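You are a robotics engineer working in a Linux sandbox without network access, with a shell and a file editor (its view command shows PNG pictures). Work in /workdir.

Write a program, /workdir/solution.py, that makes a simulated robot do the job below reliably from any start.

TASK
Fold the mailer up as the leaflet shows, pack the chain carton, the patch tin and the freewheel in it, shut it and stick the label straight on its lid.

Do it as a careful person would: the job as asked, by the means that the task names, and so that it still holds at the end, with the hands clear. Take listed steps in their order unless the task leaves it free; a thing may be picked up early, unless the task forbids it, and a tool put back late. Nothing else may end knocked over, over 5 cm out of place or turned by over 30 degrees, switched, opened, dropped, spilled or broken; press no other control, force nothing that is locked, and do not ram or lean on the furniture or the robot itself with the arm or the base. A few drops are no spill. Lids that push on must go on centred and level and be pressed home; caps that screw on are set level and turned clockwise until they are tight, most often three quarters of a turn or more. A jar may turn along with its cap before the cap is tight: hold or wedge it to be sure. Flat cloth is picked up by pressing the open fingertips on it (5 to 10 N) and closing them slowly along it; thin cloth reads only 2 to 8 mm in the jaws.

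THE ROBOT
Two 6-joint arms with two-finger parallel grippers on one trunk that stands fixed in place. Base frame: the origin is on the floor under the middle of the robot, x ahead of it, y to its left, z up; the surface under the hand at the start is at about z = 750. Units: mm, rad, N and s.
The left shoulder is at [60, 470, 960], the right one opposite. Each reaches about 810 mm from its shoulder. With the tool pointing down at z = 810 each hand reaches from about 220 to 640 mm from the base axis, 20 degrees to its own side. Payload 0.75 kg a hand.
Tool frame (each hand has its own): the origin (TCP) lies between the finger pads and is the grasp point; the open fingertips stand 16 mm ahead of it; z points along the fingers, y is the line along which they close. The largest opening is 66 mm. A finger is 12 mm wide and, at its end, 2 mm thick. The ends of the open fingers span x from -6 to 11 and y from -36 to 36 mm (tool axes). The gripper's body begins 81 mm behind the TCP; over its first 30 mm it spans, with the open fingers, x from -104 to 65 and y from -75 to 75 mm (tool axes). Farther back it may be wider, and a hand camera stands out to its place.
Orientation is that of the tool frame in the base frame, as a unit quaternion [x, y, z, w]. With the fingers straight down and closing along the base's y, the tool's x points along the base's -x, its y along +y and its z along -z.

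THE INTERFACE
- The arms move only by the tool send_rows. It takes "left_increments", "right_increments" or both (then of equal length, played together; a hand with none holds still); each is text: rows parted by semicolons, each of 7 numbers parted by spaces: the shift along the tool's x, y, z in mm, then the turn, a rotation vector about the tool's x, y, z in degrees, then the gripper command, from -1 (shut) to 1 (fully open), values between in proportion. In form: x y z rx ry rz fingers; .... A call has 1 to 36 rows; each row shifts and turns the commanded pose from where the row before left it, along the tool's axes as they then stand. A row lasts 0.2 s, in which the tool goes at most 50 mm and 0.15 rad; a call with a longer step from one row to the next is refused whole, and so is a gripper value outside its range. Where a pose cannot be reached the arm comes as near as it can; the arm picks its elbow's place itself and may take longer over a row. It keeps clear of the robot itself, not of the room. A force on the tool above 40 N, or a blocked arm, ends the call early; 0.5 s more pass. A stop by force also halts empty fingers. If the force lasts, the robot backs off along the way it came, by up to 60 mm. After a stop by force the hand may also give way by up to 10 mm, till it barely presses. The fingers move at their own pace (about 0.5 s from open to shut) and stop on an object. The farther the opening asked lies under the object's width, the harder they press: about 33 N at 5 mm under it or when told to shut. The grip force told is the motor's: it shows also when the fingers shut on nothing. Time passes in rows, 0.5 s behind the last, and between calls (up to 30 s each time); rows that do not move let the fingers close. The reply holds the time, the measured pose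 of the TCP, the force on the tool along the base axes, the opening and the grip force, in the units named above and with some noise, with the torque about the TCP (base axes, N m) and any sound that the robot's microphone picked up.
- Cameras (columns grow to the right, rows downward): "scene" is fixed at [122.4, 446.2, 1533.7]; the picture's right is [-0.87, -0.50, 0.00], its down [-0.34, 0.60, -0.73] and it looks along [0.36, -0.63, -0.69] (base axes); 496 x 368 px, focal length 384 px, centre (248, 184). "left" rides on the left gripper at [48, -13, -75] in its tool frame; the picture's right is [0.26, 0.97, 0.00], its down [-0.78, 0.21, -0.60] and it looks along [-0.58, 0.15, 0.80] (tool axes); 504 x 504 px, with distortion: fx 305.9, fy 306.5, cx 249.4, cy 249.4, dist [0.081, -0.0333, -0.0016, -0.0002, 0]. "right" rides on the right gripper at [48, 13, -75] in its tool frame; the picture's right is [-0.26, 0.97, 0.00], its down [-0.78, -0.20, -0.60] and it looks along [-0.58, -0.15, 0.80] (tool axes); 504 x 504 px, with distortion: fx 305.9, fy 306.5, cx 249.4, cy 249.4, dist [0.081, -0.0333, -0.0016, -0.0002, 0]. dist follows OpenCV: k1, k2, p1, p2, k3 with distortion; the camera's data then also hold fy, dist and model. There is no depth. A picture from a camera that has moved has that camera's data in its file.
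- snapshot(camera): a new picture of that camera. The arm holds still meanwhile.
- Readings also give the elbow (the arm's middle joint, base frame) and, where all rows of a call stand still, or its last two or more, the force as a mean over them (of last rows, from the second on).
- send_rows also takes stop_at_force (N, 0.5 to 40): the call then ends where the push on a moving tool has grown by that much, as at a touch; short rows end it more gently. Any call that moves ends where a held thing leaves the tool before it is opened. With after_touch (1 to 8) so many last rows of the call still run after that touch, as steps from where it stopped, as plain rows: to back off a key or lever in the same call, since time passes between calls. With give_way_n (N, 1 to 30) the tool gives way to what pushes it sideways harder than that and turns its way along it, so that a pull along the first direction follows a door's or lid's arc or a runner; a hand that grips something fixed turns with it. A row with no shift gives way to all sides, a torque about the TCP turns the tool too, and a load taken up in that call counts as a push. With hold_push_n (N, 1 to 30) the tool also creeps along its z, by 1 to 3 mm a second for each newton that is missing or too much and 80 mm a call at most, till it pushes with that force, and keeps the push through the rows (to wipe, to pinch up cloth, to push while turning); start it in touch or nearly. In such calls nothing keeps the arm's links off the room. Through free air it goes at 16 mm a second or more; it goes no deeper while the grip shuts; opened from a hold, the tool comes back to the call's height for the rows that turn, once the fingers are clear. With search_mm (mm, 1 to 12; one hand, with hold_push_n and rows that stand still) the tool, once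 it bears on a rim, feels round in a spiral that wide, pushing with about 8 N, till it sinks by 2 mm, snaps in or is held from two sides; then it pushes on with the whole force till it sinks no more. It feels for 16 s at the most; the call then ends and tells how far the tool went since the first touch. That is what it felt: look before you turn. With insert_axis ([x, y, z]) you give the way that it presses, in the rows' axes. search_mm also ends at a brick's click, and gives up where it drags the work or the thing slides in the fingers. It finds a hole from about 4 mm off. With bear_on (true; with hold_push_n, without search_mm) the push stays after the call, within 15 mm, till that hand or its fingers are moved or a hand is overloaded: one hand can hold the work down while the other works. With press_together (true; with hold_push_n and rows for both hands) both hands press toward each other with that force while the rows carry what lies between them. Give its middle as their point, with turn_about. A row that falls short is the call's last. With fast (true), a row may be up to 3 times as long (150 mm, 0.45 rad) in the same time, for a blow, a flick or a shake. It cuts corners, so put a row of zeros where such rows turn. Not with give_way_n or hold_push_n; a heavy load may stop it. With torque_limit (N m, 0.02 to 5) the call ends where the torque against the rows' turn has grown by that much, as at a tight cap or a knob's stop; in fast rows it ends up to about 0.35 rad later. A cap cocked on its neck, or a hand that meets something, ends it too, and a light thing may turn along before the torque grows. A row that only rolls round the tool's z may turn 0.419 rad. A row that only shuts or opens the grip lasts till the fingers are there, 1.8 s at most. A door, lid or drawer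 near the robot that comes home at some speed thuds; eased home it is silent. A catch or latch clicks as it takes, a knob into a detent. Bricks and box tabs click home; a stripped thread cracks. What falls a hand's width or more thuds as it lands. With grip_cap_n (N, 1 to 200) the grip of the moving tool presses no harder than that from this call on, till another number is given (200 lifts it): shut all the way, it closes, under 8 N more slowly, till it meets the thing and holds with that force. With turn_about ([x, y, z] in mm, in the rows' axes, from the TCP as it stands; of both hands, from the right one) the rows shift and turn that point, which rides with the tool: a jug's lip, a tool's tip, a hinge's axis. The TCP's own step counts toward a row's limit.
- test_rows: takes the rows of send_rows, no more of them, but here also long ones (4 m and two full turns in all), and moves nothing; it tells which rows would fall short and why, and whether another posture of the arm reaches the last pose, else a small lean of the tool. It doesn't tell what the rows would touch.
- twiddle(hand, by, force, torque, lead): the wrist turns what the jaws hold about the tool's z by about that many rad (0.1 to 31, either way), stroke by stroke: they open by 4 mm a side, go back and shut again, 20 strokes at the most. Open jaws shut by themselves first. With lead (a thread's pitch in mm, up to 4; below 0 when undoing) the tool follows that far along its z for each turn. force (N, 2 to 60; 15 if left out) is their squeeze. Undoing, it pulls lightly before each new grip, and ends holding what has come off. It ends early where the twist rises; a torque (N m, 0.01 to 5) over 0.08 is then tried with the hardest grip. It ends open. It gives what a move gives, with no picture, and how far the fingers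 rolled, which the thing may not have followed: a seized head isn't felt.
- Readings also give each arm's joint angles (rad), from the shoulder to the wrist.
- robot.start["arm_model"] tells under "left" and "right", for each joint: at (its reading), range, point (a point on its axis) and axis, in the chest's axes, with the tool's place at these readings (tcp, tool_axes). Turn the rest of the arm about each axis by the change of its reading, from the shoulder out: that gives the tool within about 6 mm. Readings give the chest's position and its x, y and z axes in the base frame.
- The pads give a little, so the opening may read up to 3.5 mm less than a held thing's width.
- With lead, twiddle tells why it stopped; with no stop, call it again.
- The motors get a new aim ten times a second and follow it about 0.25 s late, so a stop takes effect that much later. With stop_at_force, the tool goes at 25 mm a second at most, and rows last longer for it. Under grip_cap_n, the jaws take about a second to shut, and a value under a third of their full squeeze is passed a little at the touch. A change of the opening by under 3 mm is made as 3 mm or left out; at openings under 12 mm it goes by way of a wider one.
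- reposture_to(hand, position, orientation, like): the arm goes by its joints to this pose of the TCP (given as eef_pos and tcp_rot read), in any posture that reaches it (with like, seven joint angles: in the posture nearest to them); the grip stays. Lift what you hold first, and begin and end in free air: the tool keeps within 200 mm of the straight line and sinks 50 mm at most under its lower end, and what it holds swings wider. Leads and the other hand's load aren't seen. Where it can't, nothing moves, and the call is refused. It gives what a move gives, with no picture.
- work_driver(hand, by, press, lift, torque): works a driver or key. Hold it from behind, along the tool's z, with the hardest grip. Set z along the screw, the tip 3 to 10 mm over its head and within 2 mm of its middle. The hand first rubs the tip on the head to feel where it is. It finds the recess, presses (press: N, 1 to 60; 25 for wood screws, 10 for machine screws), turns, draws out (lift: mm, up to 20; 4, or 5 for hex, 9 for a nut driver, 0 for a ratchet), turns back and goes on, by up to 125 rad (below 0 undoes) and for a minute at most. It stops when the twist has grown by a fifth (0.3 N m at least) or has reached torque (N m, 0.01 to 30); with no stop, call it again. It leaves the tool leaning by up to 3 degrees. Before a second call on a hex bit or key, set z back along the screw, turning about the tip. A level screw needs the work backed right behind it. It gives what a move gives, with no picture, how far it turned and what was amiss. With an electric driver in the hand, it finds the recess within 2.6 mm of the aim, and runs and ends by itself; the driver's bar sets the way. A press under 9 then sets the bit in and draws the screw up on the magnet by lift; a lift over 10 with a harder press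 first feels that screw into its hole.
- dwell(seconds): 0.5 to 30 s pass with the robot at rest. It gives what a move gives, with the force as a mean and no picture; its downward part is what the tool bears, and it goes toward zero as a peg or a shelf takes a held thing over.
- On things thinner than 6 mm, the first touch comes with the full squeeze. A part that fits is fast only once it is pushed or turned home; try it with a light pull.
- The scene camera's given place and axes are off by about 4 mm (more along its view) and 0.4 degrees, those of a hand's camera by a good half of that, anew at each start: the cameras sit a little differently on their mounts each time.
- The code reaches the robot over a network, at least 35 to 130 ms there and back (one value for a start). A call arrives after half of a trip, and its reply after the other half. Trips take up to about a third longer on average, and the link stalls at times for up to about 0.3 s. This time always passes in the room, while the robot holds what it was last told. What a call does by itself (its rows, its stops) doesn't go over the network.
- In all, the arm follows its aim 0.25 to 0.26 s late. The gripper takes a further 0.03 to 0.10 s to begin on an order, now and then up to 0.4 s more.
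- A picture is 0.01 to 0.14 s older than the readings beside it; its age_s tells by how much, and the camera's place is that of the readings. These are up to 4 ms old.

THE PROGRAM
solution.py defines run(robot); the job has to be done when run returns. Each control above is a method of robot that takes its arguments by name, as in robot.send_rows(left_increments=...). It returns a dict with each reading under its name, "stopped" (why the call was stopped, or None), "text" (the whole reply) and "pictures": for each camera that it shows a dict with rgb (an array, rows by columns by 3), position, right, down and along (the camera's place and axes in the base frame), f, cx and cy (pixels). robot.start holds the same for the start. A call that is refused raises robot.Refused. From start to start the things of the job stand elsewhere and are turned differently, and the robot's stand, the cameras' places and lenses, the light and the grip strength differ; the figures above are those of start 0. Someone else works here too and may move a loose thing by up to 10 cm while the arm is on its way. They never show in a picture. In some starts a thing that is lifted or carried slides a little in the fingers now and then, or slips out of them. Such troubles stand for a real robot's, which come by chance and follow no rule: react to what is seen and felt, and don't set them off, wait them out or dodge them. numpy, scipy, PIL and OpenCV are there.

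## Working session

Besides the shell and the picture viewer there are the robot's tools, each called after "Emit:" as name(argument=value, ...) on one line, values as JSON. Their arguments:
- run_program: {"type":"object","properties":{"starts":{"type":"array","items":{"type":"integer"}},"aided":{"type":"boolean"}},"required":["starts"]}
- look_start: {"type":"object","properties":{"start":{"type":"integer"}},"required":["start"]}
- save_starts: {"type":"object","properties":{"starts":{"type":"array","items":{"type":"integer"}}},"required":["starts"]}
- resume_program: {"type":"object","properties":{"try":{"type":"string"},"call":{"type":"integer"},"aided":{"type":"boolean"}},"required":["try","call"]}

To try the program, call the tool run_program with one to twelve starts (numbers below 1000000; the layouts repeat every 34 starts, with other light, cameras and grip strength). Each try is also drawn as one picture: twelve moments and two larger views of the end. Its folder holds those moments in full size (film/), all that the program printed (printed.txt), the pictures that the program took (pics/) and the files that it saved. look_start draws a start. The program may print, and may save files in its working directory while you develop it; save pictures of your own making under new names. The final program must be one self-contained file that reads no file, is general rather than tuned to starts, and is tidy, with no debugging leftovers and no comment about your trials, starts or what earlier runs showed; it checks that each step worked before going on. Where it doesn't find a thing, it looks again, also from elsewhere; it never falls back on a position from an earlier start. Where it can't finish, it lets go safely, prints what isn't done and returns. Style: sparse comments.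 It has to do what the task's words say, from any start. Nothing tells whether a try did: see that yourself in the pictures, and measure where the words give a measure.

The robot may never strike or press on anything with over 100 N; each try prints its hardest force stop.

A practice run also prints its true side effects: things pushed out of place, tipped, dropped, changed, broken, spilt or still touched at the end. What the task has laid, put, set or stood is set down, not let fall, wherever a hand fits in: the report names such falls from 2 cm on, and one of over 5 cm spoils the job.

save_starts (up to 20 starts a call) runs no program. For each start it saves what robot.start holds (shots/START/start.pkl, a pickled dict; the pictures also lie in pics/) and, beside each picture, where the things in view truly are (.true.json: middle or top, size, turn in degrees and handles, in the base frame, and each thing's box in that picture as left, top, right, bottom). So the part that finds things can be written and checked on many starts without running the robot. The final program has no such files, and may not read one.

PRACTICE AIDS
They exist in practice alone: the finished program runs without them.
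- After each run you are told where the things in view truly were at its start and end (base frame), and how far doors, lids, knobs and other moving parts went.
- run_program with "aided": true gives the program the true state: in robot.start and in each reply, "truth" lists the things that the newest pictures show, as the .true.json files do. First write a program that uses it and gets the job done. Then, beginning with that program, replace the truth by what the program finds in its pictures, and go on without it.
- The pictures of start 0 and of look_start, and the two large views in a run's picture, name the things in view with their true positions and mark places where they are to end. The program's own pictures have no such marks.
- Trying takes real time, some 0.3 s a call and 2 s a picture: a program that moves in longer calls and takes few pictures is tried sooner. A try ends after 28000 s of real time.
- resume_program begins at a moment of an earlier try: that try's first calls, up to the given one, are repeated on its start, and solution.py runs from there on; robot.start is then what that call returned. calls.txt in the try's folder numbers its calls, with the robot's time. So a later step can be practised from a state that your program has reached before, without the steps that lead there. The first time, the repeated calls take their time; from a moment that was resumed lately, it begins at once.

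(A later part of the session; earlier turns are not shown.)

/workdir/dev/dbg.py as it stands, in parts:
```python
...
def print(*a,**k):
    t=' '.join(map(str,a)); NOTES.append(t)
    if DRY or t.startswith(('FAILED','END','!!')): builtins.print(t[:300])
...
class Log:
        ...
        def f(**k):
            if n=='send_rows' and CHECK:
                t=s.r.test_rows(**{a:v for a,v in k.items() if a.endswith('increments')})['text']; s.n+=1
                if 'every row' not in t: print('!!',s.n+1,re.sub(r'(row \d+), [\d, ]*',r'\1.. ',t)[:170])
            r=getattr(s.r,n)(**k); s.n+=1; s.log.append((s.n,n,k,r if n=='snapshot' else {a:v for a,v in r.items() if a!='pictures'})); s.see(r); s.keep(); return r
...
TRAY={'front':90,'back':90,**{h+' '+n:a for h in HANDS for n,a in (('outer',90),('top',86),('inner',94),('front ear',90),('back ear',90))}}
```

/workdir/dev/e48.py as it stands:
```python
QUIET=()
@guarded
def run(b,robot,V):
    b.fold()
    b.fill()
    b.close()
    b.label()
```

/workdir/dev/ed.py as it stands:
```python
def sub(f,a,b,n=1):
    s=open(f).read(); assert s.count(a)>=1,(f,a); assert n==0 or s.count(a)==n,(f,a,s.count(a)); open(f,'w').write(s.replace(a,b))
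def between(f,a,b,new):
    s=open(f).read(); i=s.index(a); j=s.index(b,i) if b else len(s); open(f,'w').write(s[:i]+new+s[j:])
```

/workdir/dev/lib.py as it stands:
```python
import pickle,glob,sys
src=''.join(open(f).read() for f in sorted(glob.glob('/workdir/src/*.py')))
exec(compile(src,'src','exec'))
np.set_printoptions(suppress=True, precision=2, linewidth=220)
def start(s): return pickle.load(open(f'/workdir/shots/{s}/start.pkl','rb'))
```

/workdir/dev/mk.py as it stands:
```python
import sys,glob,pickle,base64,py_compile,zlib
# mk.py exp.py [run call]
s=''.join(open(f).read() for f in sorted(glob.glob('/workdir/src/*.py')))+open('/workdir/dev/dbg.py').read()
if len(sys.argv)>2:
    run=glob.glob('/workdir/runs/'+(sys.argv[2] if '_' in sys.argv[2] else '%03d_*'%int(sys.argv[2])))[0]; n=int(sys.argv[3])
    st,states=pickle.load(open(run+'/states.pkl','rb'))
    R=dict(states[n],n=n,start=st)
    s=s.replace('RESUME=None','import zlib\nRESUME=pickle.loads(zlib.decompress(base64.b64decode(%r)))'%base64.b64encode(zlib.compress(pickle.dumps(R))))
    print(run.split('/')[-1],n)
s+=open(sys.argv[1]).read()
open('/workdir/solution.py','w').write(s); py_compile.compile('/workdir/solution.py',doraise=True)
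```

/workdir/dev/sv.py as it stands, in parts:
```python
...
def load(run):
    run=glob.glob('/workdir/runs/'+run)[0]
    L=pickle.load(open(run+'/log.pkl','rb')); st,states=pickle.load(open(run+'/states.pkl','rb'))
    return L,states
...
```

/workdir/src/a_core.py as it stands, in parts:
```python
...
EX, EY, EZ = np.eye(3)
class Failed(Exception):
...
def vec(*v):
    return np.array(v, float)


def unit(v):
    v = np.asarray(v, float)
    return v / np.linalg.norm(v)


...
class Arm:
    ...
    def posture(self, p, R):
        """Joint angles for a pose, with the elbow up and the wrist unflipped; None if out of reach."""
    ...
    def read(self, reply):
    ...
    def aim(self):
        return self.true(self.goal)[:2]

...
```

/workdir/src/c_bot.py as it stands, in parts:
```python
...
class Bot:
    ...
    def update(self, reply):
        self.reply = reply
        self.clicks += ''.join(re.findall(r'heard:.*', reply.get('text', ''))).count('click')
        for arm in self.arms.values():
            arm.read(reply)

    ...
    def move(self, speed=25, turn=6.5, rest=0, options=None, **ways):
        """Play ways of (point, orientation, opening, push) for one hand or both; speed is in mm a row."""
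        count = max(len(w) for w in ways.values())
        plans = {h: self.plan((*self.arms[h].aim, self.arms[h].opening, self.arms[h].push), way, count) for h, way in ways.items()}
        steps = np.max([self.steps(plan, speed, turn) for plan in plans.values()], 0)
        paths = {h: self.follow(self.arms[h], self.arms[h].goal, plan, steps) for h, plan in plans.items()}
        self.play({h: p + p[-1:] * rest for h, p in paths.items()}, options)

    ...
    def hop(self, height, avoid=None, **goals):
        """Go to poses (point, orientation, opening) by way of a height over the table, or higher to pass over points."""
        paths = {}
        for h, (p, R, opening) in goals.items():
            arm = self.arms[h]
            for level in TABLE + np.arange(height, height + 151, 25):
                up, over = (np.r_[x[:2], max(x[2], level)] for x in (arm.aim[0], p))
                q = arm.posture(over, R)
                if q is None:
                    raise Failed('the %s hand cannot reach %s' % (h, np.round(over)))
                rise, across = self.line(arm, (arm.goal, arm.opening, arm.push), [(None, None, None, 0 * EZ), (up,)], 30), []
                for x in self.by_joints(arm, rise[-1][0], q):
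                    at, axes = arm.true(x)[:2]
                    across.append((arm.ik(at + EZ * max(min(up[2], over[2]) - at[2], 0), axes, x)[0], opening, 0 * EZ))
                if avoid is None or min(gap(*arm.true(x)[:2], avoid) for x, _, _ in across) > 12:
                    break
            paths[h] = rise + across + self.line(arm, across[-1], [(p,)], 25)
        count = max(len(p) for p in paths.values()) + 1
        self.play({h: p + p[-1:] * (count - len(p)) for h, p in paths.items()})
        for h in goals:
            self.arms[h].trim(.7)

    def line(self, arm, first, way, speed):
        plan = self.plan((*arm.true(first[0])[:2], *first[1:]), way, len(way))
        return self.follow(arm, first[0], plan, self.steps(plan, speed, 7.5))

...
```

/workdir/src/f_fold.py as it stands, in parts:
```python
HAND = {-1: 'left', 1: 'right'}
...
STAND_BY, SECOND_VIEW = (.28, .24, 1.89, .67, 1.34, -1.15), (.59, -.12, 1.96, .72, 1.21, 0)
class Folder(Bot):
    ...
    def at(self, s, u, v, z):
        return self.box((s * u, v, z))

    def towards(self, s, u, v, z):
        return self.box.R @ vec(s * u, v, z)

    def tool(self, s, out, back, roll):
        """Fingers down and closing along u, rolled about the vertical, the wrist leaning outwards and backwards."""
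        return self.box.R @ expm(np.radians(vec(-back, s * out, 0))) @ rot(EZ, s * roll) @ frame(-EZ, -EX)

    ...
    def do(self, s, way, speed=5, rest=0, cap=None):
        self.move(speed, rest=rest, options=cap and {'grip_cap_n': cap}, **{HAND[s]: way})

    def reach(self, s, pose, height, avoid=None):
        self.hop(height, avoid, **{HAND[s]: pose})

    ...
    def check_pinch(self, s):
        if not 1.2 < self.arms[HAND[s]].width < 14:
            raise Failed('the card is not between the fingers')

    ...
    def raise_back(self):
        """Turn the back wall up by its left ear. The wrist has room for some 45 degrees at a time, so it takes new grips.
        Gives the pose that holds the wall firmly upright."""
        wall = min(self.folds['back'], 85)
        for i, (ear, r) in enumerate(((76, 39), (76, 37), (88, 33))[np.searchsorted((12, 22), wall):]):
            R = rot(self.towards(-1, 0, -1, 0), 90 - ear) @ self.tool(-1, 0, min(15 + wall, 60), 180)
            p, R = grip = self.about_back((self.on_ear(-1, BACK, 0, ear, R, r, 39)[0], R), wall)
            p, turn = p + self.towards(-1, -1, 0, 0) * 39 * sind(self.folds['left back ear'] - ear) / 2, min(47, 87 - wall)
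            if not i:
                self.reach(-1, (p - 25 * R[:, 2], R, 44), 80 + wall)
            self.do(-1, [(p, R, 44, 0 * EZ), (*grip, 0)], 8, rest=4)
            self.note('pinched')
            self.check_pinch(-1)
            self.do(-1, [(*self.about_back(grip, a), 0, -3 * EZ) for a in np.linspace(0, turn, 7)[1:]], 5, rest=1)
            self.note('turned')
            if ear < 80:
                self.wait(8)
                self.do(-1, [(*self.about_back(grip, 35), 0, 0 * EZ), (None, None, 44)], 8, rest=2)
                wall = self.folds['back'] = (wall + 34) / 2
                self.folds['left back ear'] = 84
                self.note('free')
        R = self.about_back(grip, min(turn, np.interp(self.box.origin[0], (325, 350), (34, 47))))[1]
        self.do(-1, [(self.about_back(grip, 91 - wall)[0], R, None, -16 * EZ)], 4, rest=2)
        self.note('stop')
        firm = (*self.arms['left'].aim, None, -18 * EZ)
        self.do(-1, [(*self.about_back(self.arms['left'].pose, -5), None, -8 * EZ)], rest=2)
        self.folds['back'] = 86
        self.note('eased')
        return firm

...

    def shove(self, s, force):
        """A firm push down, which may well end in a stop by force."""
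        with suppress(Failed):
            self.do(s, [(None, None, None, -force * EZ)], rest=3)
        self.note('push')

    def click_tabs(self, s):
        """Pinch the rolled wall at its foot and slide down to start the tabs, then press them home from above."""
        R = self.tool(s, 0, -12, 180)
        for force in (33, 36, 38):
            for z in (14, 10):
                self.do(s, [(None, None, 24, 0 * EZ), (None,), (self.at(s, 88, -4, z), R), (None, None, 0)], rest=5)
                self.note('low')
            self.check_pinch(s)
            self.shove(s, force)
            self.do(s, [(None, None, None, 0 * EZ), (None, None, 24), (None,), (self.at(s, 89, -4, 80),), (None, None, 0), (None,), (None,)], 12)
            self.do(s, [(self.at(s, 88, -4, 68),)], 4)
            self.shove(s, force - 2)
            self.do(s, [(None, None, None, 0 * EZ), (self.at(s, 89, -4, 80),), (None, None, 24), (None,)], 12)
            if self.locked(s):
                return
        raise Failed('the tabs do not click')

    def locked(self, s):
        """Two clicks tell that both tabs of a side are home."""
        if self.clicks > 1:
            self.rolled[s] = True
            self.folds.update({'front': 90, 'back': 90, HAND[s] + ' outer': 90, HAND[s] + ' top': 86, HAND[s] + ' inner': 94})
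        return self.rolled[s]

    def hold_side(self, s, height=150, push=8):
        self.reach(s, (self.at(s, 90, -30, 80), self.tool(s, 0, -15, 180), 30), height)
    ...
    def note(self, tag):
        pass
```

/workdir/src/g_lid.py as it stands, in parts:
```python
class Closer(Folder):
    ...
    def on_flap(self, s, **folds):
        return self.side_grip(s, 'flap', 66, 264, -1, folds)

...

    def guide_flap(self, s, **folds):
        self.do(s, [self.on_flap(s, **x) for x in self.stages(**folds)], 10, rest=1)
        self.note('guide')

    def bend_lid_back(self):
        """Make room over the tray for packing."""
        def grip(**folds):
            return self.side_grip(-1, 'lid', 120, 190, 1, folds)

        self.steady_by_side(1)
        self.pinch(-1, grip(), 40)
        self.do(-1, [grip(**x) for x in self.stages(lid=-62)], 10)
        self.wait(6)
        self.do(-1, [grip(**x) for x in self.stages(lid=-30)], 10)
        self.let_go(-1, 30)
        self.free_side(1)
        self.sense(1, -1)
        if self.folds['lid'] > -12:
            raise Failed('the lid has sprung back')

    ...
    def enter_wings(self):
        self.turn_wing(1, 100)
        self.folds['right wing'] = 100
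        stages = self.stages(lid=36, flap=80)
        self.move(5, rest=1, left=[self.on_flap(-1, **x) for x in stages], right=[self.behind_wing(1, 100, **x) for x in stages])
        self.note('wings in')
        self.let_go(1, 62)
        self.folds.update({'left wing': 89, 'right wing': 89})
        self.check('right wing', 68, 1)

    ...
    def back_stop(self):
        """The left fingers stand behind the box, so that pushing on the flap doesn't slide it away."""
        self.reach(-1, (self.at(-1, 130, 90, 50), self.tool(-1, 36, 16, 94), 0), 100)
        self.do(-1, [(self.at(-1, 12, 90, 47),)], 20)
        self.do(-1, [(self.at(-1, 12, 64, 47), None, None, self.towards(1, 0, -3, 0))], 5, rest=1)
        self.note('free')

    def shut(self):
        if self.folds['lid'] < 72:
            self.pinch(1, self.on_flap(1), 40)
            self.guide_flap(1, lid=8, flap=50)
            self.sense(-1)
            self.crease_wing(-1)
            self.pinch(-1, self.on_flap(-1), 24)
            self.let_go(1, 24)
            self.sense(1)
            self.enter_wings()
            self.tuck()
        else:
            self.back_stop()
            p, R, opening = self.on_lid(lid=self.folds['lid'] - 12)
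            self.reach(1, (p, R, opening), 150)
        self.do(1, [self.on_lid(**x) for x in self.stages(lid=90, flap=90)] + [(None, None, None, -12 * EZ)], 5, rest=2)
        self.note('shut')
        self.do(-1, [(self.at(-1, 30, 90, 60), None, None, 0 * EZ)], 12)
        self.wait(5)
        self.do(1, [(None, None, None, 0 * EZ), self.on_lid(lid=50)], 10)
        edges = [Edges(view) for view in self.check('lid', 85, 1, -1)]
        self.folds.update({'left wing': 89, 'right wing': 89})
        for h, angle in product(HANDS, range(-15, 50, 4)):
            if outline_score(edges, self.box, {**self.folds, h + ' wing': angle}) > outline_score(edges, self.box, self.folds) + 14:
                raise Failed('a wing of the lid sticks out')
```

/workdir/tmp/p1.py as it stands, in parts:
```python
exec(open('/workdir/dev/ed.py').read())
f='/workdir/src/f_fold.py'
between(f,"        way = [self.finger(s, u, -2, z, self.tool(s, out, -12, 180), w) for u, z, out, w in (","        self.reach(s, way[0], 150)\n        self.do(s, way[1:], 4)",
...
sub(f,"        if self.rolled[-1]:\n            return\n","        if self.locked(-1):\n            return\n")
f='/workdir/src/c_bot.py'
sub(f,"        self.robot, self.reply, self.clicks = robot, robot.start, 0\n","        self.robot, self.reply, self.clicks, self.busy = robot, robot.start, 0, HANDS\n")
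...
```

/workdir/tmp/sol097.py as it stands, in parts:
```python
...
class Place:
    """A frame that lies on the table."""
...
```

```bash
cd /workdir && for r in runs/105_*; do echo $r $(grep -E "^[0-9]+ (pinch|guide|wings in|astride|tuck|shut)" $r/notes.txt | tail -n +2 | sed -E 's/^[0-9]+ ([a-z]+).*\[([0-9]+ -?[0-9]+) 7[0-9][0-9] y(-?[0-9]+).*/\1:\2,\3/' | grep -v tuck | head -7| tr '\n' ' '); done; cat dev/dry.py | head -70; cat dev/e52.py
```

```text
runs/105_start100 pinched:353 -37,-89 pinched:353 -37,-89 pinch:355 -39,-89 pinch:354 -40,-89 guide:357 -38,-88 pinch:358 -37,-88 wings:360 -37,-89
runs/105_start101 pinched:358 -26,-92 pinched:357 -26,-92 pinch:359 -24,-93 pinch:359 -25,-92 guide:362 -23,-90 pinch:363 -22,-90 wings:366 -23,-90
runs/105_start102 pinched:355 -32,-90 pinched:355 -32,-90 pinch:358 -33,-91 pinch:358 -35,-90 guide:361 -33,-89 pinch:365 -34,-90 wings:372 -44,-92
runs/105_start103 pinched:351 -26,-92 pinched:350 -26,-91 pinch:354 -30,-92 pinch:354 -33,-92 guide:354 -32,-92 pinch:356 -32,-92 wings:363 -39,-94
runs/105_start104 pinched:348 -31,-92 pinched:348 -31,-92 pinch:351 -30,-92 pinch:351 -32,-92 guide:352 -31,-91 pinch:354 -31,-91 wings:356 -30,-92
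runs/105_start105 pinched:345 -39,-89 pinched:345 -39,-89 pinch:337 -29,-91 pinch:338 -29,-91 guide:340 -28,-90 pinch:342 -28,-90 wings:345 -26,-91
runs/105_start106 pinched:356 -29,-90 pinched:356 -29,-90 pinch:360 -32,-91 pinch:360 -33,-90 guide:361 -32,-90 pinch:363 -32,-89 wings:366 -31,-90
runs/105_start107 pinched:354 -24,-92 pinched:354 -23,-92 pinch:357 -29,-92 pinch:356 -31,-91 guide:357 -31,-91 pinch:362 -31,-91 wings:364 -31,-91
runs/105_start108 pinched:350 -32,-89 pinched:350 -33,-89 pinch:353 -35,-91 pinch:353 -36,-91 guide:354 -35,-90 pinch:358 -37,-90 wings:365 -47,-93
runs/105_start109 pinched:353 -39,-92 pinched:353 -38,-92 pinch:347 -31,-92 pinch:347 -30,-91 guide:351 -27,-89 pinch:356 -27,-90 wings:362 -35,-91
runs/105_start110 pinched:359 -25,-90 pinched:359 -25,-90
runs/105_start111 pinched:353 -33,-89 pinched:352 -33,-89 pinch:352 -33,-90 pinch:352 -31,-89 guide:352 -31,-89 pinch:354 -31,-89 wings:354 -32,-90
# kinematic dry run of solution.py: reach, slab, table and hand-hand clearance
import sys,io,contextlib,traceback
g={}; exec(open('/workdir/dev/geo.py').read(),g)
s={'__name__':'sol'}; exec(compile(open('/workdir/solution.py').read(),'/workdir/solution.py','exec'),s); np=s['np']
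seen={}; RP=[]
def play(self,paths,options=None):
    where=[f.lineno for f in traceback.extract_stack() if f.filename.endswith('solution.py') and f.name not in ('move','go','swing','hop','do','reach','sense','stand_by','check')][-1]
    stack=[f.name for f in traceback.extract_stack()]; where=(where,[f.lineno for f in traceback.extract_stack() if f.name=='run'][-1])
    for i in range(max(map(len,paths.values()))):
        for h,p in paths.items():
            a=self.arms[h]; q,a.opening,a.push=p[min(i,len(p)-1)]; a.goal=a.q=q.copy(); a.width=max(a.opening,2.6)
        o=g['clear'](getattr(self,'box',None) or g['Place'](2000,0,0),self.folds,**{h:(*a.pose,a.opening) for h,a in self.arms.items()})
        for k,d in o.items():
            if (k[1]=='table' or k[1] in g['PANELS']) and ((k[0][2]=='f' and (k[1]=='table' or 'reach' not in stack or k[0][0] not in [h[0] for h in paths] or i<9)) or d>(1 if k[0][2]=='f' else 6)): continue
            if ':' in k[1] and d>12: continue
            seen.setdefault(where,{})[k]=min(d,seen.get(where,{}).get(k,99))
        RP.append((where,*self.arms['right'].pose,self.arms['right'].opening))
    return None
s['Bot'].play=play; s['DRY']=s['Place'](float(sys.argv[2]),float(sys.argv[3]),np.radians(float(sys.argv[4]) if len(sys.argv)>4 else -90)) if len(sys.argv)>3 else True; s['Log'].save=lambda self:None
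S=g['start'](int(sys.argv[1]) if len(sys.argv)>1 else 19)
import json,glob
for f in glob.glob('/workdir/shots/%d/pics/*scene.true.json'%(int(sys.argv[1]) if len(sys.argv)>1 else 19)):
    t=json.load(open(f)); TR=t if isinstance(t,list) else [v for v in t.values() if isinstance(v,list)][0]
if not s['RESUME']: S['truth']=TR
class Fake:
    start=dict(S); Refused=Exception
    def __getattr__(self,n): return lambda **k: dict(S)
if s['RESUME']: Fake.start={'pictures':{}}; s['RESUME']['start']['pictures']=S['pictures']
s['Bot'].update=lambda self,r:None
buf=io.StringIO()
try:
  with contextlib.redirect_stdout(buf): s['run'](Fake())
except Exception as e: print('EXC',repr(e),traceback.extract_tb(e.__traceback__)[-1][1:3])
for l in buf.getvalue().split('\n'):
    if 'FAILED' in l or 'DRY' in l: print(l)
L=open('/workdir/solution.py').read().split('\n')
done=set()
for w,o in seen.items():
  key=g['fmt'](dict(sorted(o.items(),key=lambda x:x[1])[:3]))
  if key not in done: done.add(key); print('DRY',L[w[1]-1].strip()[:44],'|',L[w[0]-1].strip()[:34],'->',g['fmt'](dict(sorted(o.items(),key=lambda x:x[1])[:3])))

import pickle; pickle.dump([(L[w[1]-1].strip()[4:]+' '+L[w[0]-1].strip()[5:30],*r) for w,*r in RP],open('/workdir/tmp/rp.pkl','wb'))
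@guarded
def run(b,robot,V):
    b.box=DRY; b.arms['left'].goal=vec(*PARK); b.arms['right'].goal=vec(*PARK)
    def t(f,*a):
        try: f(*a)
        except Failed as e:
            import traceback; print('FAILED',f.__name__,a,e,[f.name for f in traceback.extract_tb(e.__traceback__)][2:4])
            for h,arm in b.arms.items(): arm.goal=vec(*STAND_BY); arm.opening=66; arm.push=0*EZ
    t(b.fold_back_ear,1)
    t(b.fold_back_ear,-1)
    t(b.raise_front)
    t(b.overfold_front)
    t(b.fold_front_ear,-1)
    t(b.fold_front_ear,1)
    t(b.lift_side,1)
    t(b.roll_right_side)
    t(b.lift_side,-1)
    t(b.roll_left_side)
    t(b.bend_lid_back)
    t(b.shut)
```

```bash
cd /workdir && cat dev/calls.py dev/snap.py; cat > dev/tr.py <<'EOF'
# tr.py run a b [filter]: true angles and hand readings after each call
import sys,glob,pickle,re
L=pickle.load(open(glob.glob('/workdir/runs/'+sys.argv[1]+'*')[0]+'/log.pkl','rb'))
for n,name,k,r in L:
    if int(sys.argv[2])<=n<=int(sys.argv[3]):
        T={t['name']:t for t in r.get('truth',[])}
        m=T.get('mailer')
        a=' '.join('%s%d'%(''.join(w[0] for w in x.split()[1:]).upper(),round(t['now'])) for x,t in sorted(T.items()) if 'now' in t and re.search(sys.argv[4] if len(sys.argv)>4 else '.',x))
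        hs=[h for h in ('left','right') if h+'_increments' in k]
        print(n,name[:4],m and (m['centre'],m['yaw'],m['tilt']),a,*['%s %s F%s w%.0f'%(h[0],[round(x) for x in r[h+'_eef_pos']],[round(x) for x in r[h+'_force']],r[h+'_gripper_width']) for h in hs],(r.get('stopped') or '')[:40])
EOF
python dev/tr.py 105_start110 244 257 'right (inner|outer|wall)'; python dev/snap.py 0.6 105_start110:250 105_start110:251 105_start110:253 105_start110:254
```

```text
# calls.py run a b : readings of calls a..b in the blank's frame
import sys,glob,pickle
exec(open('/workdir/dev/lib.py').read())
run=glob.glob('/workdir/runs/'+sys.argv[1]+'*')[0]; L=pickle.load(open(run+'/log.pkl','rb')); np.set_printoptions(suppress=True,precision=1,linewidth=200)
for n,name,k,r in L:
    if int(sys.argv[2])<=n<=int(sys.argv[3]) and 'left_eef_pos' in r:
        m=[t for t in r.get('truth',[]) if t['name']=='mailer']; pl=Place(*m[0]['centre'][:2],np.radians(m[0]['yaw'])) if m else pl
        o='%d %s %s'%(n,name,[int(x) for x in (*pl.xyt[:2],np.degrees(pl.xyt[2]))])
        for h in HANDS:
            if h+'_increments' in k:
                R=Rot.from_quat(r[h+'_tcp_rot']).as_matrix()
                o+=' %s%d %s F%s w%.0f'%(h[0],k[h+'_increments'].count(';')+1,pl.local(r[h+'_eef_pos']+R@TIP),np.array(r[h+'_force'])@pl.R,r[h+'_gripper_width'])
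        print(o,r.get('stopped') and r['stopped'][:30] or '')
# snap.py scale run:call ... : snapshots (the first at or after that call) side by side
import sys,glob,pickle,cv2,numpy as np
k=float(sys.argv[1]); ims=[]; C={}
for a in sys.argv[2:]:
    r,c=a.split(':')[:2]; r=glob.glob('/workdir/runs/'+r)[0]
    if r not in C: C[r]=pickle.load(open(r+'/log.pkl','rb'))
    n,_,kw,rep=next(x for x in C[r] if x[0]>=int(c) and x[1]=='snapshot'); im=rep['pictures'][kw['camera']]['rgb'][...,::-1]
    im=np.pad(im,((0,504-im.shape[0]),(0,504-im.shape[1]),(0,0))); im=(255*(im/255.)**.75).astype(np.uint8); ims.append(im); print(n,kw['camera'],end='; ')
c=min(len(ims),3 if len(ims)!=4 else 2)
while len(ims)%c: ims.append(ims[0]*0)
im=np.vstack([np.hstack(ims[i:i+c]) for i in range(0,len(ims),c)])
cv2.imwrite('/workdir/tmp/m.png',cv2.resize(im,None,fx=k,fy=k,interpolation=cv2.INTER_CUBIC if k>1 else cv2.INTER_AREA))
244 dwel ([359.0, -24.0, 751.0], -90.0, 0) RIW49 ROW88 RWT85 
245 send ([359.0, -24.0, 752.0], -90.0, 0) RIW58 ROW89 RWT98 r [351, -104, 784] F[-5, -6, 3] w41 
246 send ([359.0, -23.0, 752.0], -90.0, 0) RIW107 ROW90 RWT70 r [350, -109, 786] F[2, 2, 1] w14 stopped in row 9 (right hand): the held 
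247 send ([359.0, -22.0, 751.0], -91.0, 0) RIW111 ROW90 RWT69 r [349, -107, 782] F[-3, -6, 10] w8 
248 send ([360.0, -20.0, 751.0], -91.0, 0) RIW111 ROW90 RWT69 r [348, -106, 778] F[-2, -3, 10] w8 
249 send ([360.0, -20.0, 751.0], -91.0, 0) RIW110 ROW90 RWT71 r [348, -106, 778] F[4, 1, 28] w8 
250 send ([359.0, -21.0, 752.0], -91.0, 0) RIW109 ROW90 RWT70 r [348, -107, 846] F[1, 1, -4] w0 
251 send ([359.0, -21.0, 752.0], -91.0, 0) RIW109 ROW90 RWT70 r [347, -108, 834] F[0, 0, 5] w0 
252 send ([358.0, -21.0, 752.0], -91.0, 0) RIW108 ROW90 RWT70 r [348, -108, 833] F[6, 5, 28] w0 
253 send ([356.0, -18.0, 752.0], -93.0, 0) RIW65 ROW51 RWT51 r [348, -108, 845] F[0, -1, -5] w24 
254 send ([358.0, -16.0, 751.0], -93.0, 0) RIW70 ROW59 RWT48 r [350, -97, 831] F[1, 2, 6] w24 stopped in row 14 (right hand): the forc
255 send ([357.0, -16.0, 752.0], -93.0, 0) RIW65 RWT49 r [330, -107, 890] F[1, 1, -6] w66 
256 send ([350.0, -19.0, 769.0], -90.0, 18) RIW64 ROW51 RWT49 l [344, 72, 832] F[5, -8, -4] w20 
257 send ([361.0, -19.0, 789.0], -90.0, 41) RIW64 ROW51 RWT49 l [353, 260, 933] F[8, -3, -2] w66 r [353, -257, 934] F[6, 1, -3] w66 
259 right; 259 right; 259 right; 259 right; 
```

```bash
cd /workdir && cat > dev/e58.py <<'EOF'
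@guarded
def run(b,robot,V):
    s=1; R=b.tool(s,0,-12,180)
    for cap in (15,22):
        b.do(s,[(None,None,None,0*EZ),(None,None,15),(None,),(b.at(s,88,-4,34),R)],rest=1); b.note('low')
        b.do(s,[(None,None,0)],rest=7,cap=cap); b.note('low')
        with suppress(Failed): b.do(s,[(b.at(s,88,-4,22),None,None,-20*EZ)],2,rest=1)
        b.note('push')
        with suppress(Failed): b.do(s,[(b.at(s,88,-4,12),None,None,-20*EZ)],2,rest=1)
        b.note('push')
EOF
python dev/mk.py dev/e58.py 105_start110 249
```

```text
105_start110 249
```

Emit:
resume_program(try="105_start110", call=249, aided=true)

```text
start 110: the program ran to its end; ended at 739 s after 8 calls; force stops 0; side effects: spares box left back ear is still touched; spares box right side is still touched; spares box right inner is still touched; picture: runs/106_start110/film.png
truly, at the start (base frame, mm): mailer middle [315.0, -92.0, 751.0], turned -117.0 degrees; chain carton middle [488.0, 200.0, 759.0], turned 58.0 degrees; mailer inside top [318.0, -94.0, 753.0], turned -117.0 degrees; patch tin middle [517.0, 66.0, 758.0], turned -30.0 degrees; freewheel middle [320.0, 163.0, 758.0], turned -63.0 degrees; label middle [340.0, -441.0, 825.0], turned -107.0 degrees; mailer left wall top middle [386.0, 51.0, 751.0], turned to 0.0 degrees (shut 90.0, open 0.0); mailer left inner wall middle [402.0, 81.0, 751.0], turned to 0.0 degrees (shut 90.0, open 0.0); mailer left front ear middle [289.0, 49.0, 751.0], turned to -0.0 degrees (shut 90.0, open 0.0); mailer left outer wall middle [371.0, 20.0, 751.0], turned to -0.0 degrees (shut 90.0, open 0.0); mailer right back ear middle [341.0, -234.0, 751.0], turned to 0.0 degrees (shut 90.0, open 0.0); mailer back wall middle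 [393.0, -132.0, 751.0], turned to -0.0 degrees (shut 90.0, open 0.0); mailer left back ear middle [444.0, -28.0, 751.0], turned to 0.0 degrees (shut 90.0, open 0.0); mailer right lid wing middle [424.0, -265.0, 751.0], turned to 0.0 degrees (shut 90.0, open 0.0); mailer lid middle [471.0, -170.0, 751.0], turned to -0.0 degrees (shut 90.0, open 0.0); mailer right outer wall middle [259.0, -204.0, 751.0], turned to -0.0 degrees (shut 90.0, open 0.0)
truly, at the end (base frame, mm): mailer middle [359.0, -21.0, 751.0], turned -90.0 degrees; chain carton middle [488.0, 200.0, 759.0], turned 58.0 degrees; mailer inside top [363.0, -21.0, 753.0], turned -90.0 degrees; patch tin middle [506.0, 304.0, 758.0], turned 0.0 degrees; freewheel middle [601.0, 285.0, 758.0], turned -119.0 degrees; label middle [340.0, -441.0, 825.0], turned -107.0 degrees; mailer right inner wall middle [358.0, -108.0, 784.0], turned to 98.6 degrees (shut 90.0, open 0.0); mailer right outer wall middle [358.0, -115.0, 783.0], turned to 90.1 degrees (shut 90.0, open 0.0); mailer left back ear middle [392.0, 68.0, 782.0], turned to 89.8 degrees (shut 90.0, open 0.0); mailer right wall top middle [358.0, -111.0, 815.0], turned to 81.8 degrees (shut 90.0, open 0.0); mailer left front ear middle [327.0, 69.0, 782.0], turned to 89.5 degrees (shut 90.0, open 0.0); mailer left outer wall middle [360.0, 104.0, 752.0], turned to 0.8 degrees (shut 90.0, open 0.0); mailer left wall top middle [360.0, 139.0, 752.0], turned to -0.0 degrees (shut 90.0, open 0.0); mailer left lid wing middle [418.0, 83.0, 870.0], turned to 0.3 degrees (shut 90.0, open 0.0); mailer back wall middle [416.0, -22.0, 783.0], turned to 89.5 degrees (shut 90.0, open 0.0); mailer front wall middle [302.0, -21.0, 783.0], turned to 88.1 degrees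 (shut 90.0, open 0.0)
truly, parts that move: mailer left wall top turns from 90 (shut) to 0 (open) degrees: 0 at the start, -0.1 to 0 on the way, -0 at the end; mailer left inner wall turns from 90 (shut) to 0 (open) degrees: 0 at the start, 0 to 0.1 on the way, 0 at the end; mailer left front ear turns from 90 (shut) to 0 (open) degrees: -0 at the start, -45.4 to 152.9 on the way, 89.5 at the end; mailer left outer wall turns from 90 (shut) to 0 (open) degrees: -0 at the start, -0 to 0.8 on the way, 0.8 at the end; mailer right back ear turns from 90 (shut) to 0 (open) degrees: 0 at the start, -0.1 to 171.9 on the way, 89.6 at the end; mailer back wall turns from 90 (shut) to 0 (open) degrees: -0 at the start, -0 to 89.5 on the way, 89.5 at the end; mailer left back ear turns from 90 (shut) to 0 (open) degrees: 0 at the start, 0 to 172 on the way, 89.8 at the end; mailer right lid wing turns from 90 (shut) to 0 (open) degrees: 0 at the start, -5.3 to 0.5 on the way, -1.2 at the end
END 257 739.1 [359 -21 751 y-90 t0] LBE90 LFE90 RBE90 RFE90 RIW99 ROW90 RWT82
```

```bash
cd /workdir && cat > dev/n4.sh <<'EOF'
# n4.sh run: all notes, shortened
sed -E 's/  +/ /g; s/\[ /[/g; s/\. / /g; s/(FW|LBE|LFE|RBE|RFE|BW)[0-9]+ ?//g; s/stops so far.*//' /workdir/runs/$1*/notes.txt | cut -c1-150 | tail -n +${2:-1} | head -${3:-60}
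EOF
sh dev/n4.sh 106
```

```text
250 low r [86.3 -5.1 34.6] e[-1.7 -1.1 0.6] F[0 0 -6] w15 [359 -21 752 y-91 t0] RIW109 ROW90 RWT70 
 tab u85.4 z2.4
251 low r [86.5 -3.7 36.2] e[-1.5 0.3 2.2] F[-5 2 -1] w9 [359 -21 752 y-91 t0] RIW110 ROW90 RWT70 
 tab u87.0 z2.3
252 push r [86.4 -3 32.1] e[-1.6 1 10.1] F[0 2 28] w9 [359 -20 751 y-91 t0] RIW100 ROW90 RWT80 heard: click, click
 tab u87.1 z1.1
253 push r [86.9 -3.7 17.6] e[-1.1 0.3 5.6] F[-3 3 20] w9 [359 -20 751 y-91 t0] RIW100 ROW90 RWT81 
 tab u86.9 z1.1
254 low r [86.6 -4.9 34.5] e[-1.4 -0.9 0.5] F[1 0 -6] w15 [358 -22 752 y-91 t1] RIW98 ROW90 RWT81 
 tab u85.7 z1.2
255 low r [87.3 -4 35.3] e[-0.7 0.1 1.3] F[0 0 0] w9 [359 -22 753 y-91 t1] RIW99 ROW90 RWT81 
 tab u87.0 z1.1
256 push r [87 -2.6 30.8] e[-1 1.4 8.8] F[1 0 29] w9 [359 -21 751 y-90 t0] RIW99 ROW90 RWT81 
 tab u87.0 z1.0
257 push r [87.3 -2.8 22.1] e[-0.7 1.2 10.1] F[5 -1 27] w9 [359 -21 751 y-90 t0] RIW99 ROW90 RWT82 
 tab u87.0 z1.0
END 257 739.1 [359 -21 751 y-90 t0] RIW99 ROW90 RWT82
```

```bash
cd /workdir && cat > tmp/p.py <<'EOF'
exec(open('dev/ed.py').read())
between('src/f_fold.py','    def shove(self, s, force):','    def locked(self, s):','''    def click_tabs(self, s):
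        """Pinch the rolled wall's foot over the slots, stroke it down with a light grip, and press it home from above."""
        R = self.tool(s, 0, -12, 180)
        for grip in (15, 20, 12, 17):
            for z in (14, 10):
                self.do(s, [(None, None, 24, 0 * EZ), (None,), (self.at(s, 88, -4, z), R), (None, None, 0)], rest=5, cap=200)
                self.note('low')
            self.check_pinch(s)
            self.do(s, [(None, None, 15), (None,), (self.at(s, 88, -4, 36),)], rest=1)
            self.do(s, [(None, None, 0)], rest=7, cap=grip)
            with suppress(Failed):
                self.do(s, [(self.at(s, 88, -4, 18), None, None, -20 * EZ)], 2, rest=1)
            self.note('push')
            if self.locked(s):
                break
        self.do(s, [(None, None, None, 0 * EZ), (None, None, 24), (None,), (self.at(s, 89, -4, 80),), (None, None, 0), (None,), (None,)], 12, cap=200)
        self.do(s, [(self.at(s, 88, -4, 68),)], 4)
        with suppress(Failed):
            self.do(s, [(None, None, None, -31 * EZ)], rest=3)
        self.note('push')
        self.do(s, [(None, None, None, 0 * EZ), (self.at(s, 89, -4, 80),), (None, None, 24), (None,)], 12)
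        if not self.locked(s):
            raise Failed('the tabs do not click')

''')
between('src/g_lid.py','    def guide_flap(self, s, **folds):','    def bend_lid_back','''    def with_flap(self, s, **folds):
        """The stages of a fold, and for each the pose of the hand that keeps its present grip on the flap."""
        p, R = self.on_flap(s)
        off, stages = (self.arms[HAND[s]].aim[0] - p) @ R, self.stages(**folds)
        return stages, [(p + R @ off, R) for p, R in (self.on_flap(s, **x) for x in stages)]

    def guide_flap(self, s, **folds):
        self.do(s, self.with_flap(s, **folds)[1], 10, rest=1)
        self.note('guide')

''')
sub('src/g_lid.py',"""        stages = self.stages(lid=36, flap=80)
        self.move(5, rest=1, left=[self.on_flap(-1, **x) for x in stages], right=""","""        stages, way = self.with_flap(-1, lid=36, flap=80)
        self.move(5, rest=1, left=way, right=""")
between('src/g_lid.py',"        self.reach(-1, (self.at(-1, 130, 90, 50)","        self.note('free')\n\n    def shut","""        R = self.tool(-1, 36, 16, 94)
        u = next((u for u in (12, 24, 36, 48) if self.arms['left'].posture(self.at(-1, u, 84, 47), R) is not None), 60)
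        self.reach(-1, (self.at(-1, 130, 86, 50), R, 0), 100)
        self.do(-1, [(self.at(-1, u, 82, 47),)], 20)
        self.do(-1, [(self.at(-1, u, 64, 47), None, None, self.towards(1, 0, -3, 0))], 5, rest=1)
""")
sub('src/g_lid.py',"self.do(-1, [(self.at(-1, 30, 90, 60), None, None, 0 * EZ)], 12)","self.do(-1, [(self.arms['left'].aim[0] + self.towards(-1, 24, 18, 13), None, None, 0 * EZ)], 12)")
sub('src/c_bot.py',"""                up, over = (np.r_[x[:2], max(x[2], level)] for x in (arm.aim[0], p))
""","""                over = np.r_[p[:2], max(p[2], level)]
""")
sub('src/c_bot.py',"""                rise, across = self.line(arm, (arm.goal, arm.opening, arm.push), [(None, None, None, 0 * EZ), (up,)], 30), []
""","""                rise, across = self.rise(arm, level), []
                lowest = min(over[2], max(arm.aim[0][2], level))
""")
sub('src/c_bot.py',"max(min(up[2], over[2]) - at[2], 0)","max(lowest - at[2], 0)")
sub('src/c_bot.py',"""    def line(self, arm, first, way, speed):""","""    def rise(self, arm, level):
        \"\"\"Straight up, or somewhat towards the shoulder where the arm is stretched out.\"\"\"
        p = arm.aim[0]
        for back in (0, 30, 60, 90):
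            up = p + EZ * max(level - p[2], 0) + back * unit((arm.points[0] - p) * [1, 1, 0])
            with suppress(Failed):
                return self.line(arm, (arm.goal, arm.opening, arm.push), [(None, None, None, 0 * EZ), (up,)], 30)
        raise Failed('the %s hand cannot rise' % arm.name)

    def line(self, arm, first, way, speed):""")
EOF
python tmp/p.py; cat > dev/e59.py <<'EOF'
@guarded
def run(b,robot,V):
    b.folds.update(TRAY); b.folds['lid']=-30; b.rolled={1:True,-1:True}
    for x in (320,330,345,360,375,390):
      o=[]
      for y in (-70,-50,-30,-10,10):
        c=''
        for yaw in (-96,-90,-84):
            b.box=Place(x,y,np.radians(yaw)); b.folds.update(TRAY); b.folds.update({'lid':-30,'flap':0,'left wing':0,'right wing':0})
            for h,arm in b.arms.items(): arm.goal=vec(*STAND_BY); arm.opening=66; arm.push=0*EZ
            try: b.shut(); c+='.'
            except Failed as e:
                import traceback; c+=[f.name for f in traceback.extract_tb(e.__traceback__) if f.name not in ('run','shut','do','move')][0][0]+('L' if 'left' in str(e) else 'R')
        o.append('%-7s'%c)
      print('DRY',x,*o)
EOF
python dev/mk.py dev/e59.py; sed -e "s/o=g\['clear'\].*/o={}/" dev/dry.py > dev/dry0.py; time python dev/dry0.py 19 345 -20 -90
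```

```text
DRY 320 ...     ...     ...     ...     ...    
DRY 330 ...     ...     ...     ...     ...    
DRY 345 ...     ...     ...     ...     ...    
DRY 360 ...     ...     ...     ...     ...    
DRY 375 tL..    ...     ...     ...     ...    
DRY 390 tL..    tL..    ...     ...     ...    
real	0m31.602s
user	0m31.607s
sys	0m0.116s
```

```bash
cd /workdir && python dev/mk.py dev/e52.py; python dev/dry.py 19 345 -20 -90 | tail -5; python dev/mk.py dev/e48.py
```

```text
DRY t(b.overfold_front) | self.reach(-1, pose(start, 16), 10 -> l:f-|front -1 l:f+|front -1
DRY t(b.roll_right_side) | self.do(s, [(p,), (None, None, Non -> r:rail|right inner 4
DRY t(b.roll_right_side) | self.do(-1, [(*self.about_back(gri -> r:rail|right inner 4 l:rail|r:rail 11
DRY t(b.roll_right_side) | self.do(-1, [(p - 50 * R[:, 2],),  -> l:d405|slab 4
DRY t(b.shut) | self.do(s, [(*self.side_grip(s, 'l -> l:rail|left wing -1
```

Emit:
run_program(starts=[102,108,112,113,114,115,116,117,118,119,120,121], aided=true)

```text
start 102: the program ran to its end; ended at 959 s after 332 calls; force stops 0; side effects: none; picture: runs/107_start102/film.png
truly, at the start (base frame, mm): mailer middle [431.0, -256.0, 751.0], turned -90.0 degrees; chain carton middle [341.0, 152.0, 759.0], turned -83.0 degrees; mailer inside top [435.0, -256.0, 753.0], turned -90.0 degrees; patch tin middle [535.0, 88.0, 758.0], turned 38.0 degrees; freewheel middle [519.0, -25.0, 758.0], turned 11.0 degrees; label middle [598.0, -476.0, 825.0], turned -91.0 degrees; mailer front wall middle [344.0, -256.0, 751.0], turned to 0.0 degrees (shut 90.0, open 0.0); mailer left inner wall middle [431.0, -62.0, 751.0], turned to 0.0 degrees (shut 90.0, open 0.0); mailer right front ear middle [345.0,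 -371.0, 751.0], turned to -0.0 degrees (shut 90.0, open 0.0); mailer left front ear middle [345.0, -141.0, 751.0], turned to -0.0 degrees (shut 90.0, open 0.0); mailer right outer wall middle [432.0, -381.0, 751.0], turned to -0.0 degrees (shut 90.0, open 0.0); mailer left wall top middle [431.0, -96.0, 751.0], turned to 0.0 degrees (shut 90.0, open 0.0); mailer left outer wall middle [431.0, -131.0, 751.0], turned to -0.0 degrees (shut 90.0, open 0.0); mailer back wall middle [520.0, -256.0, 751.0], turned to -0.0 degrees (shut 90.0, open 0.0); mailer right wall top middle [432.0, -416.0, 751.0], turned to 0.0 degrees (shut 90.0, open 0.0); mailer right back ear middle [518.0, -371.0, 751.0], turned to 0.0 degrees (shut 90.0, open 0.0)
truly, at the end (base frame, mm): mailer middle [365.0, -41.0, 789.0], turned -81.0 degrees; chain carton middle [595.0, 256.0, 759.0], turned 180.0 degrees; mailer inside top [369.0, -40.0, 787.0], turned -81.0 degrees; patch tin middle [479.0, 265.0, 758.0], turned -1.0 degrees; freewheel middle [544.0, 154.0, 758.0], turned 20.0 degrees; label middle [598.0, -476.0, 825.0], turned -91.0 degrees; mailer right wall top middle [421.0, -166.0, 828.0], turned to 34.1 degrees (shut 90.0, open 0.0); mailer right front ear middle [375.0, -130.0, 836.0], turned to 90.9 degrees (shut 90.0, open 0.0); mailer right inner wall middle [424.0, -136.0, 838.0], turned to 77.2 degrees (shut 90.0, open 0.0); mailer right outer wall middle [400.0, -150.0, 807.0], turned to 51.3 degrees (shut 90.0, open 0.0); mailer left inner wall middle [334.0, 151.0, 790.0], turned to 0.3 degrees (shut 90.0, open 0.0); mailer left wall top middle [339.0, 117.0, 790.0], turned to 0.5 degrees (shut 90.0, open 0.0); mailer left outer wall middle [345.0, 83.0, 789.0], turned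 to 0.5 degrees (shut 90.0, open 0.0); mailer left front ear middle [345.0, 51.0, 837.0], turned to 81.3 degrees (shut 90.0, open 0.0); mailer right back ear middle [450.0, -115.0, 777.0], turned to 95.7 degrees (shut 90.0, open 0.0); mailer front wall middle [341.0, -45.0, 852.0], turned to 84.2 degrees (shut 90.0, open 0.0)
truly, parts that move: mailer front wall turns from 90 (shut) to 0 (open) degrees: 0 at the start, 0 to 153.3 on the way, 84.2 at the end; mailer left inner wall turns from 90 (shut) to 0 (open) degrees: 0 at the start, 0 to 0.4 on the way, 0.3 at the end; mailer right front ear turns from 90 (shut) to 0 (open) degrees: -0 at the start, -52.9 to 154.1 on the way, 90.9 at the end; mailer left front ear turns from 90 (shut) to 0 (open) degrees: -0 at the start, -54 to 150.4 on the way, 81.3 at the end; mailer right outer wall turns from 90 (shut) to 0 (open) degrees: -0 at the start, -0.1 to 91 on the way, 51.3 at the end; mailer left wall top turns from 90 (shut) to 0 (open) degrees: 0 at the start, 0 to 0.6 on the way, 0.5 at the end; mailer left outer wall turns from 90 (shut) to 0 (open) degrees: -0 at the start, -0 to 3.4 on the way, 0.5 at the end; mailer back wall turns from 90 (shut) to 0 (open) degrees: -0 at the start, -0.1 to 87.2 on the way, 86 at the end
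!! 46 lay_out (): the left hand cannot reach [534.  93. 752.] [ 0.7  1.2  0.5 -0.1  1.4  1.4]
!! 299 roll_right_side (): the tabs do not click
!! 310 roll_right_side (): the mailer is not to be seen
!! 321 roll_right_side (): the mailer is not to be seen
!! 332 roll_right_side (): the mailer is not to be seen
FAILED 332 the mailer is not to be seen ['fold', 'work', 'look_again']
END 332 943.9 [365 -41 789 y-81 t41] FW84 LFE81 RBE96 RFE91 RIW77 ROW51 RWT34

start 108: the program ran to its end; ended at 1367 s after 520 calls; force stops 0; side effects: none; picture: runs/107_start108/film.png
truly, at the start (base frame, mm): mailer middle [386.0, -155.0, 751.0], turned -93.0 degrees; chain carton middle [546.0, 124.0, 759.0], turned -148.0 degrees; mailer inside top [390.0, -155.0, 753.0], turned -93.0 degrees; patch tin middle [636.0, 250.0, 758.0], turned 63.0 degrees; freewheel middle [388.0, 163.0, 758.0], turned -174.0 degrees; label middle [401.0, -515.0, 825.0], turned -99.0 degrees; mailer left inner wall middle [396.0, 39.0, 751.0], turned to 0.0 degrees (shut 90.0, open 0.0); mailer left wall top middle [394.0, 5.0, 751.0], turned to 0.0 degrees (shut 90.0, open 0.0); mailer left front ear middle [305.0, -36.0, 751.0], turned to -0.0 degrees (shut 90.0, open 0.0); mailer left outer wall middle [392.0, -30.0, 751.0], turned to -0.0 degrees (shut 90.0, open 0.0); mailer right outer wall middle [379.0, -280.0, 751.0], turned to -0.0 degrees (shut 90.0, open 0.0); mailer right front ear middle [293.0, -265.0, 751.0], turned to -0.0 degrees (shut 90.0, open 0.0); mailer right wall top middle [377.0, -315.0, 751.0], turned to 0.0 degrees (shut 90.0, open 0.0); mailer front wall middle [298.0, -150.0, 751.0], turned to 0.0 degrees (shut 90.0, open 0.0); mailer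 left back ear middle [478.0, -45.0, 751.0], turned to 0.0 degrees (shut 90.0, open 0.0); mailer right inner wall middle [376.0, -349.0, 751.0], turned to 0.0 degrees (shut 90.0, open 0.0)
truly, at the end (base frame, mm): mailer middle [351.0, -31.0, 751.0], turned -97.0 degrees; chain carton middle [449.0, 290.0, 759.0], turned 179.0 degrees; mailer inside top [355.0, -32.0, 753.0], turned -97.0 degrees; patch tin middle [478.0, 119.0, 758.0], turned 44.0 degrees; freewheel middle [563.0, 276.0, 758.0], turned 153.0 degrees; label middle [401.0, -515.0, 825.0], turned -99.0 degrees; mailer left lid wing middle [450.0, 62.0, 861.0], turned to -1.5 degrees (shut 90.0, open 0.0); mailer left back ear middle [394.0, 54.0, 782.0], turned to 89.5 degrees (shut 90.0, open 0.0); mailer left wall top middle [362.0, 58.0, 814.0], turned to 93.8 degrees (shut 90.0, open 0.0); mailer left outer wall middle [363.0, 61.0, 783.0], turned to 89.6 degrees (shut 90.0, open 0.0); mailer left inner wall middle [362.0, 54.0, 783.0], turned to 85.5 degrees (shut 90.0, open 0.0); mailer right lid wing middle [423.0, -147.0, 861.0], turned to -1.0 degrees (shut 90.0, open 0.0); mailer left front ear middle [331.0, 62.0, 782.0], turned to 89.5 degrees (shut 90.0, open 0.0); mailer lid middle [436.0, -43.0, 861.0], turned to -31.7 degrees (shut 90.0, open 0.0); mailer right wall top middle [339.0, -121.0, 815.0], turned to 84.8 degrees (shut 90.0, open 0.0); mailer back wall middle [407.0, -39.0, 783.0], turned to 89.7 degrees (shut 90.0, open 0.0)
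truly, parts that move: mailer left inner wall turns from 90 (shut) to 0 (open) degrees: 0 at the start, 0 to 111.4 on the way, 85.5 at the end; mailer left wall top turns from 90 (shut) to 0 (open) degrees: 0 at the start, -0.1 to 99.5 on the way, 93.8 at the end; mailer left front ear turns from 90 (shut) to 0 (open) degrees: -0 at the start, -57.9 to 152.6 on the way, 89.5 at the end; mailer left outer wall turns from 90 (shut) to 0 (open) degrees: -0 at the start, -0 to 90.4 on the way, 89.6 at the end; mailer right outer wall turns from 90 (shut) to 0 (open) degrees: -0 at the start, -0.1 to 91 on the way, 89.6 at the end; mailer right front ear turns from 90 (shut) to 0 (open) degrees: -0 at the start, -56.9 to 151.9 on the way, 89.5 at the end; mailer right wall top turns from 90 (shut) to 0 (open) degrees: 0 at the start, -0.7 to 98.2 on the way, 84.8 at the end; mailer front wall turns from 90 (shut) to 0 (open) degrees: 0 at the start, -0.1 to 154.4 on the way, 89.6 at the end
!! 338 pack ('patch tin',): the patch tin had to be drawn nearer
!! 376 pack ('patch tin',): the patch tin had to be drawn nearer
!! 410 pack ('patch tin',): the patch tin had to be drawn nearer
!! 444 pack ('patch tin',): the patch tin had to be drawn nearer
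!! 465 pack ('patch tin',): the patch tin had to be drawn nearer
!! 499 pack ('patch tin',): the patch tin had to be drawn nearer
!! 520 pack ('patch tin',): the patch tin had to be drawn nearer
FAILED 520 the patch tin had to be drawn nearer ['fill', 'work', 'pack']
END 520 1366.8 [351 -31 751 y-97 t0] BW90 LBE90 LFE90 LIW86 LOW90 LWT94 L-32 RWT85

start 112: the program ran to its end; ended at 1357 s after 517 calls; force stops 0; side effects: none; picture: runs/107_start112/film.png
truly, at the start (base frame, mm): mailer middle [394.0, -172.0, 751.0], turned -108.0 degrees; chain carton middle [502.0, 275.0, 759.0], turned 35.0 degrees; mailer inside top [398.0, -173.0, 753.0], turned -108.0 degrees; patch tin middle [572.0, 73.0, 758.0], turned -176.0 degrees; freewheel middle [360.0, 173.0, 758.0], turned -152.0 degrees; label middle [541.0, -463.0, 825.0], turned -59.0 degrees; mailer right back ear middle [441.0, -308.0, 751.0], turned to 0.0 degrees (shut 90.0, open 0.0); mailer right lid wing middle [528.0, -326.0, 751.0], turned to 0.0 degrees (shut 90.0, open 0.0); label feeder middle [576.0, -442.0, 787.0], turned -59.0 degrees; mailer right outer wall middle [356.0, -291.0, 751.0], turned to -0.0 degrees (shut 90.0, open 0.0); mailer right wall top middle [345.0, -324.0, 751.0], turned to 0.0 degrees (shut 90.0, open 0.0); mailer back wall middle [478.0, -199.0, 751.0], turned to -0.0 degrees (shut 90.0, open 0.0); mailer right inner wall middle [334.0, -357.0, 751.0], turned to 0.0 degrees (shut 90.0, open 0.0); mailer lid middle [560.0, -226.0, 751.0], turned to -0.0 degrees (shut 90.0, open 0.0); mailer left front ear middle [347.0, -36.0, 751.0], turned to -0.0 degrees (shut 90.0, open 0.0); mailer left inner wall middle [453.0, 13.0, 751.0], turned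 to 0.0 degrees (shut 90.0, open 0.0)
truly, at the end (base frame, mm): label middle [383.0, -64.0, 814.0], turned -90.0 degrees; mailer right wall top middle [379.0, -133.0, 815.0], turned to 84.2 degrees (shut 90.0, open 0.0); mailer right outer wall middle [379.0, -136.0, 783.0], turned to 89.6 degrees (shut 90.0, open 0.0); mailer right lid wing middle [380.0, -125.0, 789.0], turned to 89.0 degrees (shut 90.0, open 0.0); mailer right inner wall middle [379.0, -129.0, 784.0], turned to 95.1 degrees (shut 90.0, open 0.0); mailer left wall top middle [378.0, 48.0, 814.0], turned to 93.5 degrees (shut 90.0, open 0.0); mailer lid middle [379.0, -42.0, 812.0], turned to 91.5 degrees (shut 90.0, open 0.0); mailer left outer wall middle [378.0, 51.0, 783.0], turned to 89.6 degrees (shut 90.0, open 0.0); mailer front wall middle [322.0, -43.0, 783.0], turned to 89.4 degrees (shut 90.0, open 0.0); mailer tuck flap middle [325.0, -43.0, 782.0], turned to 88.1 degrees (shut 90.0, open 0.0); mailer left inner wall middle [378.0, 44.0, 783.0], turned to 85.8 degrees (shut 90.0, open 0.0); mailer left lid wing middle [379.0, 37.0, 789.0], turned to 97.4 degrees (shut 90.0, open 0.0); mailer back wall middle [435.0, -42.0, 783.0], turned to 90.9 degrees (shut 90.0, open 0.0); label feeder middle [576.0, -442.0, 787.0], turned -59.0 degrees
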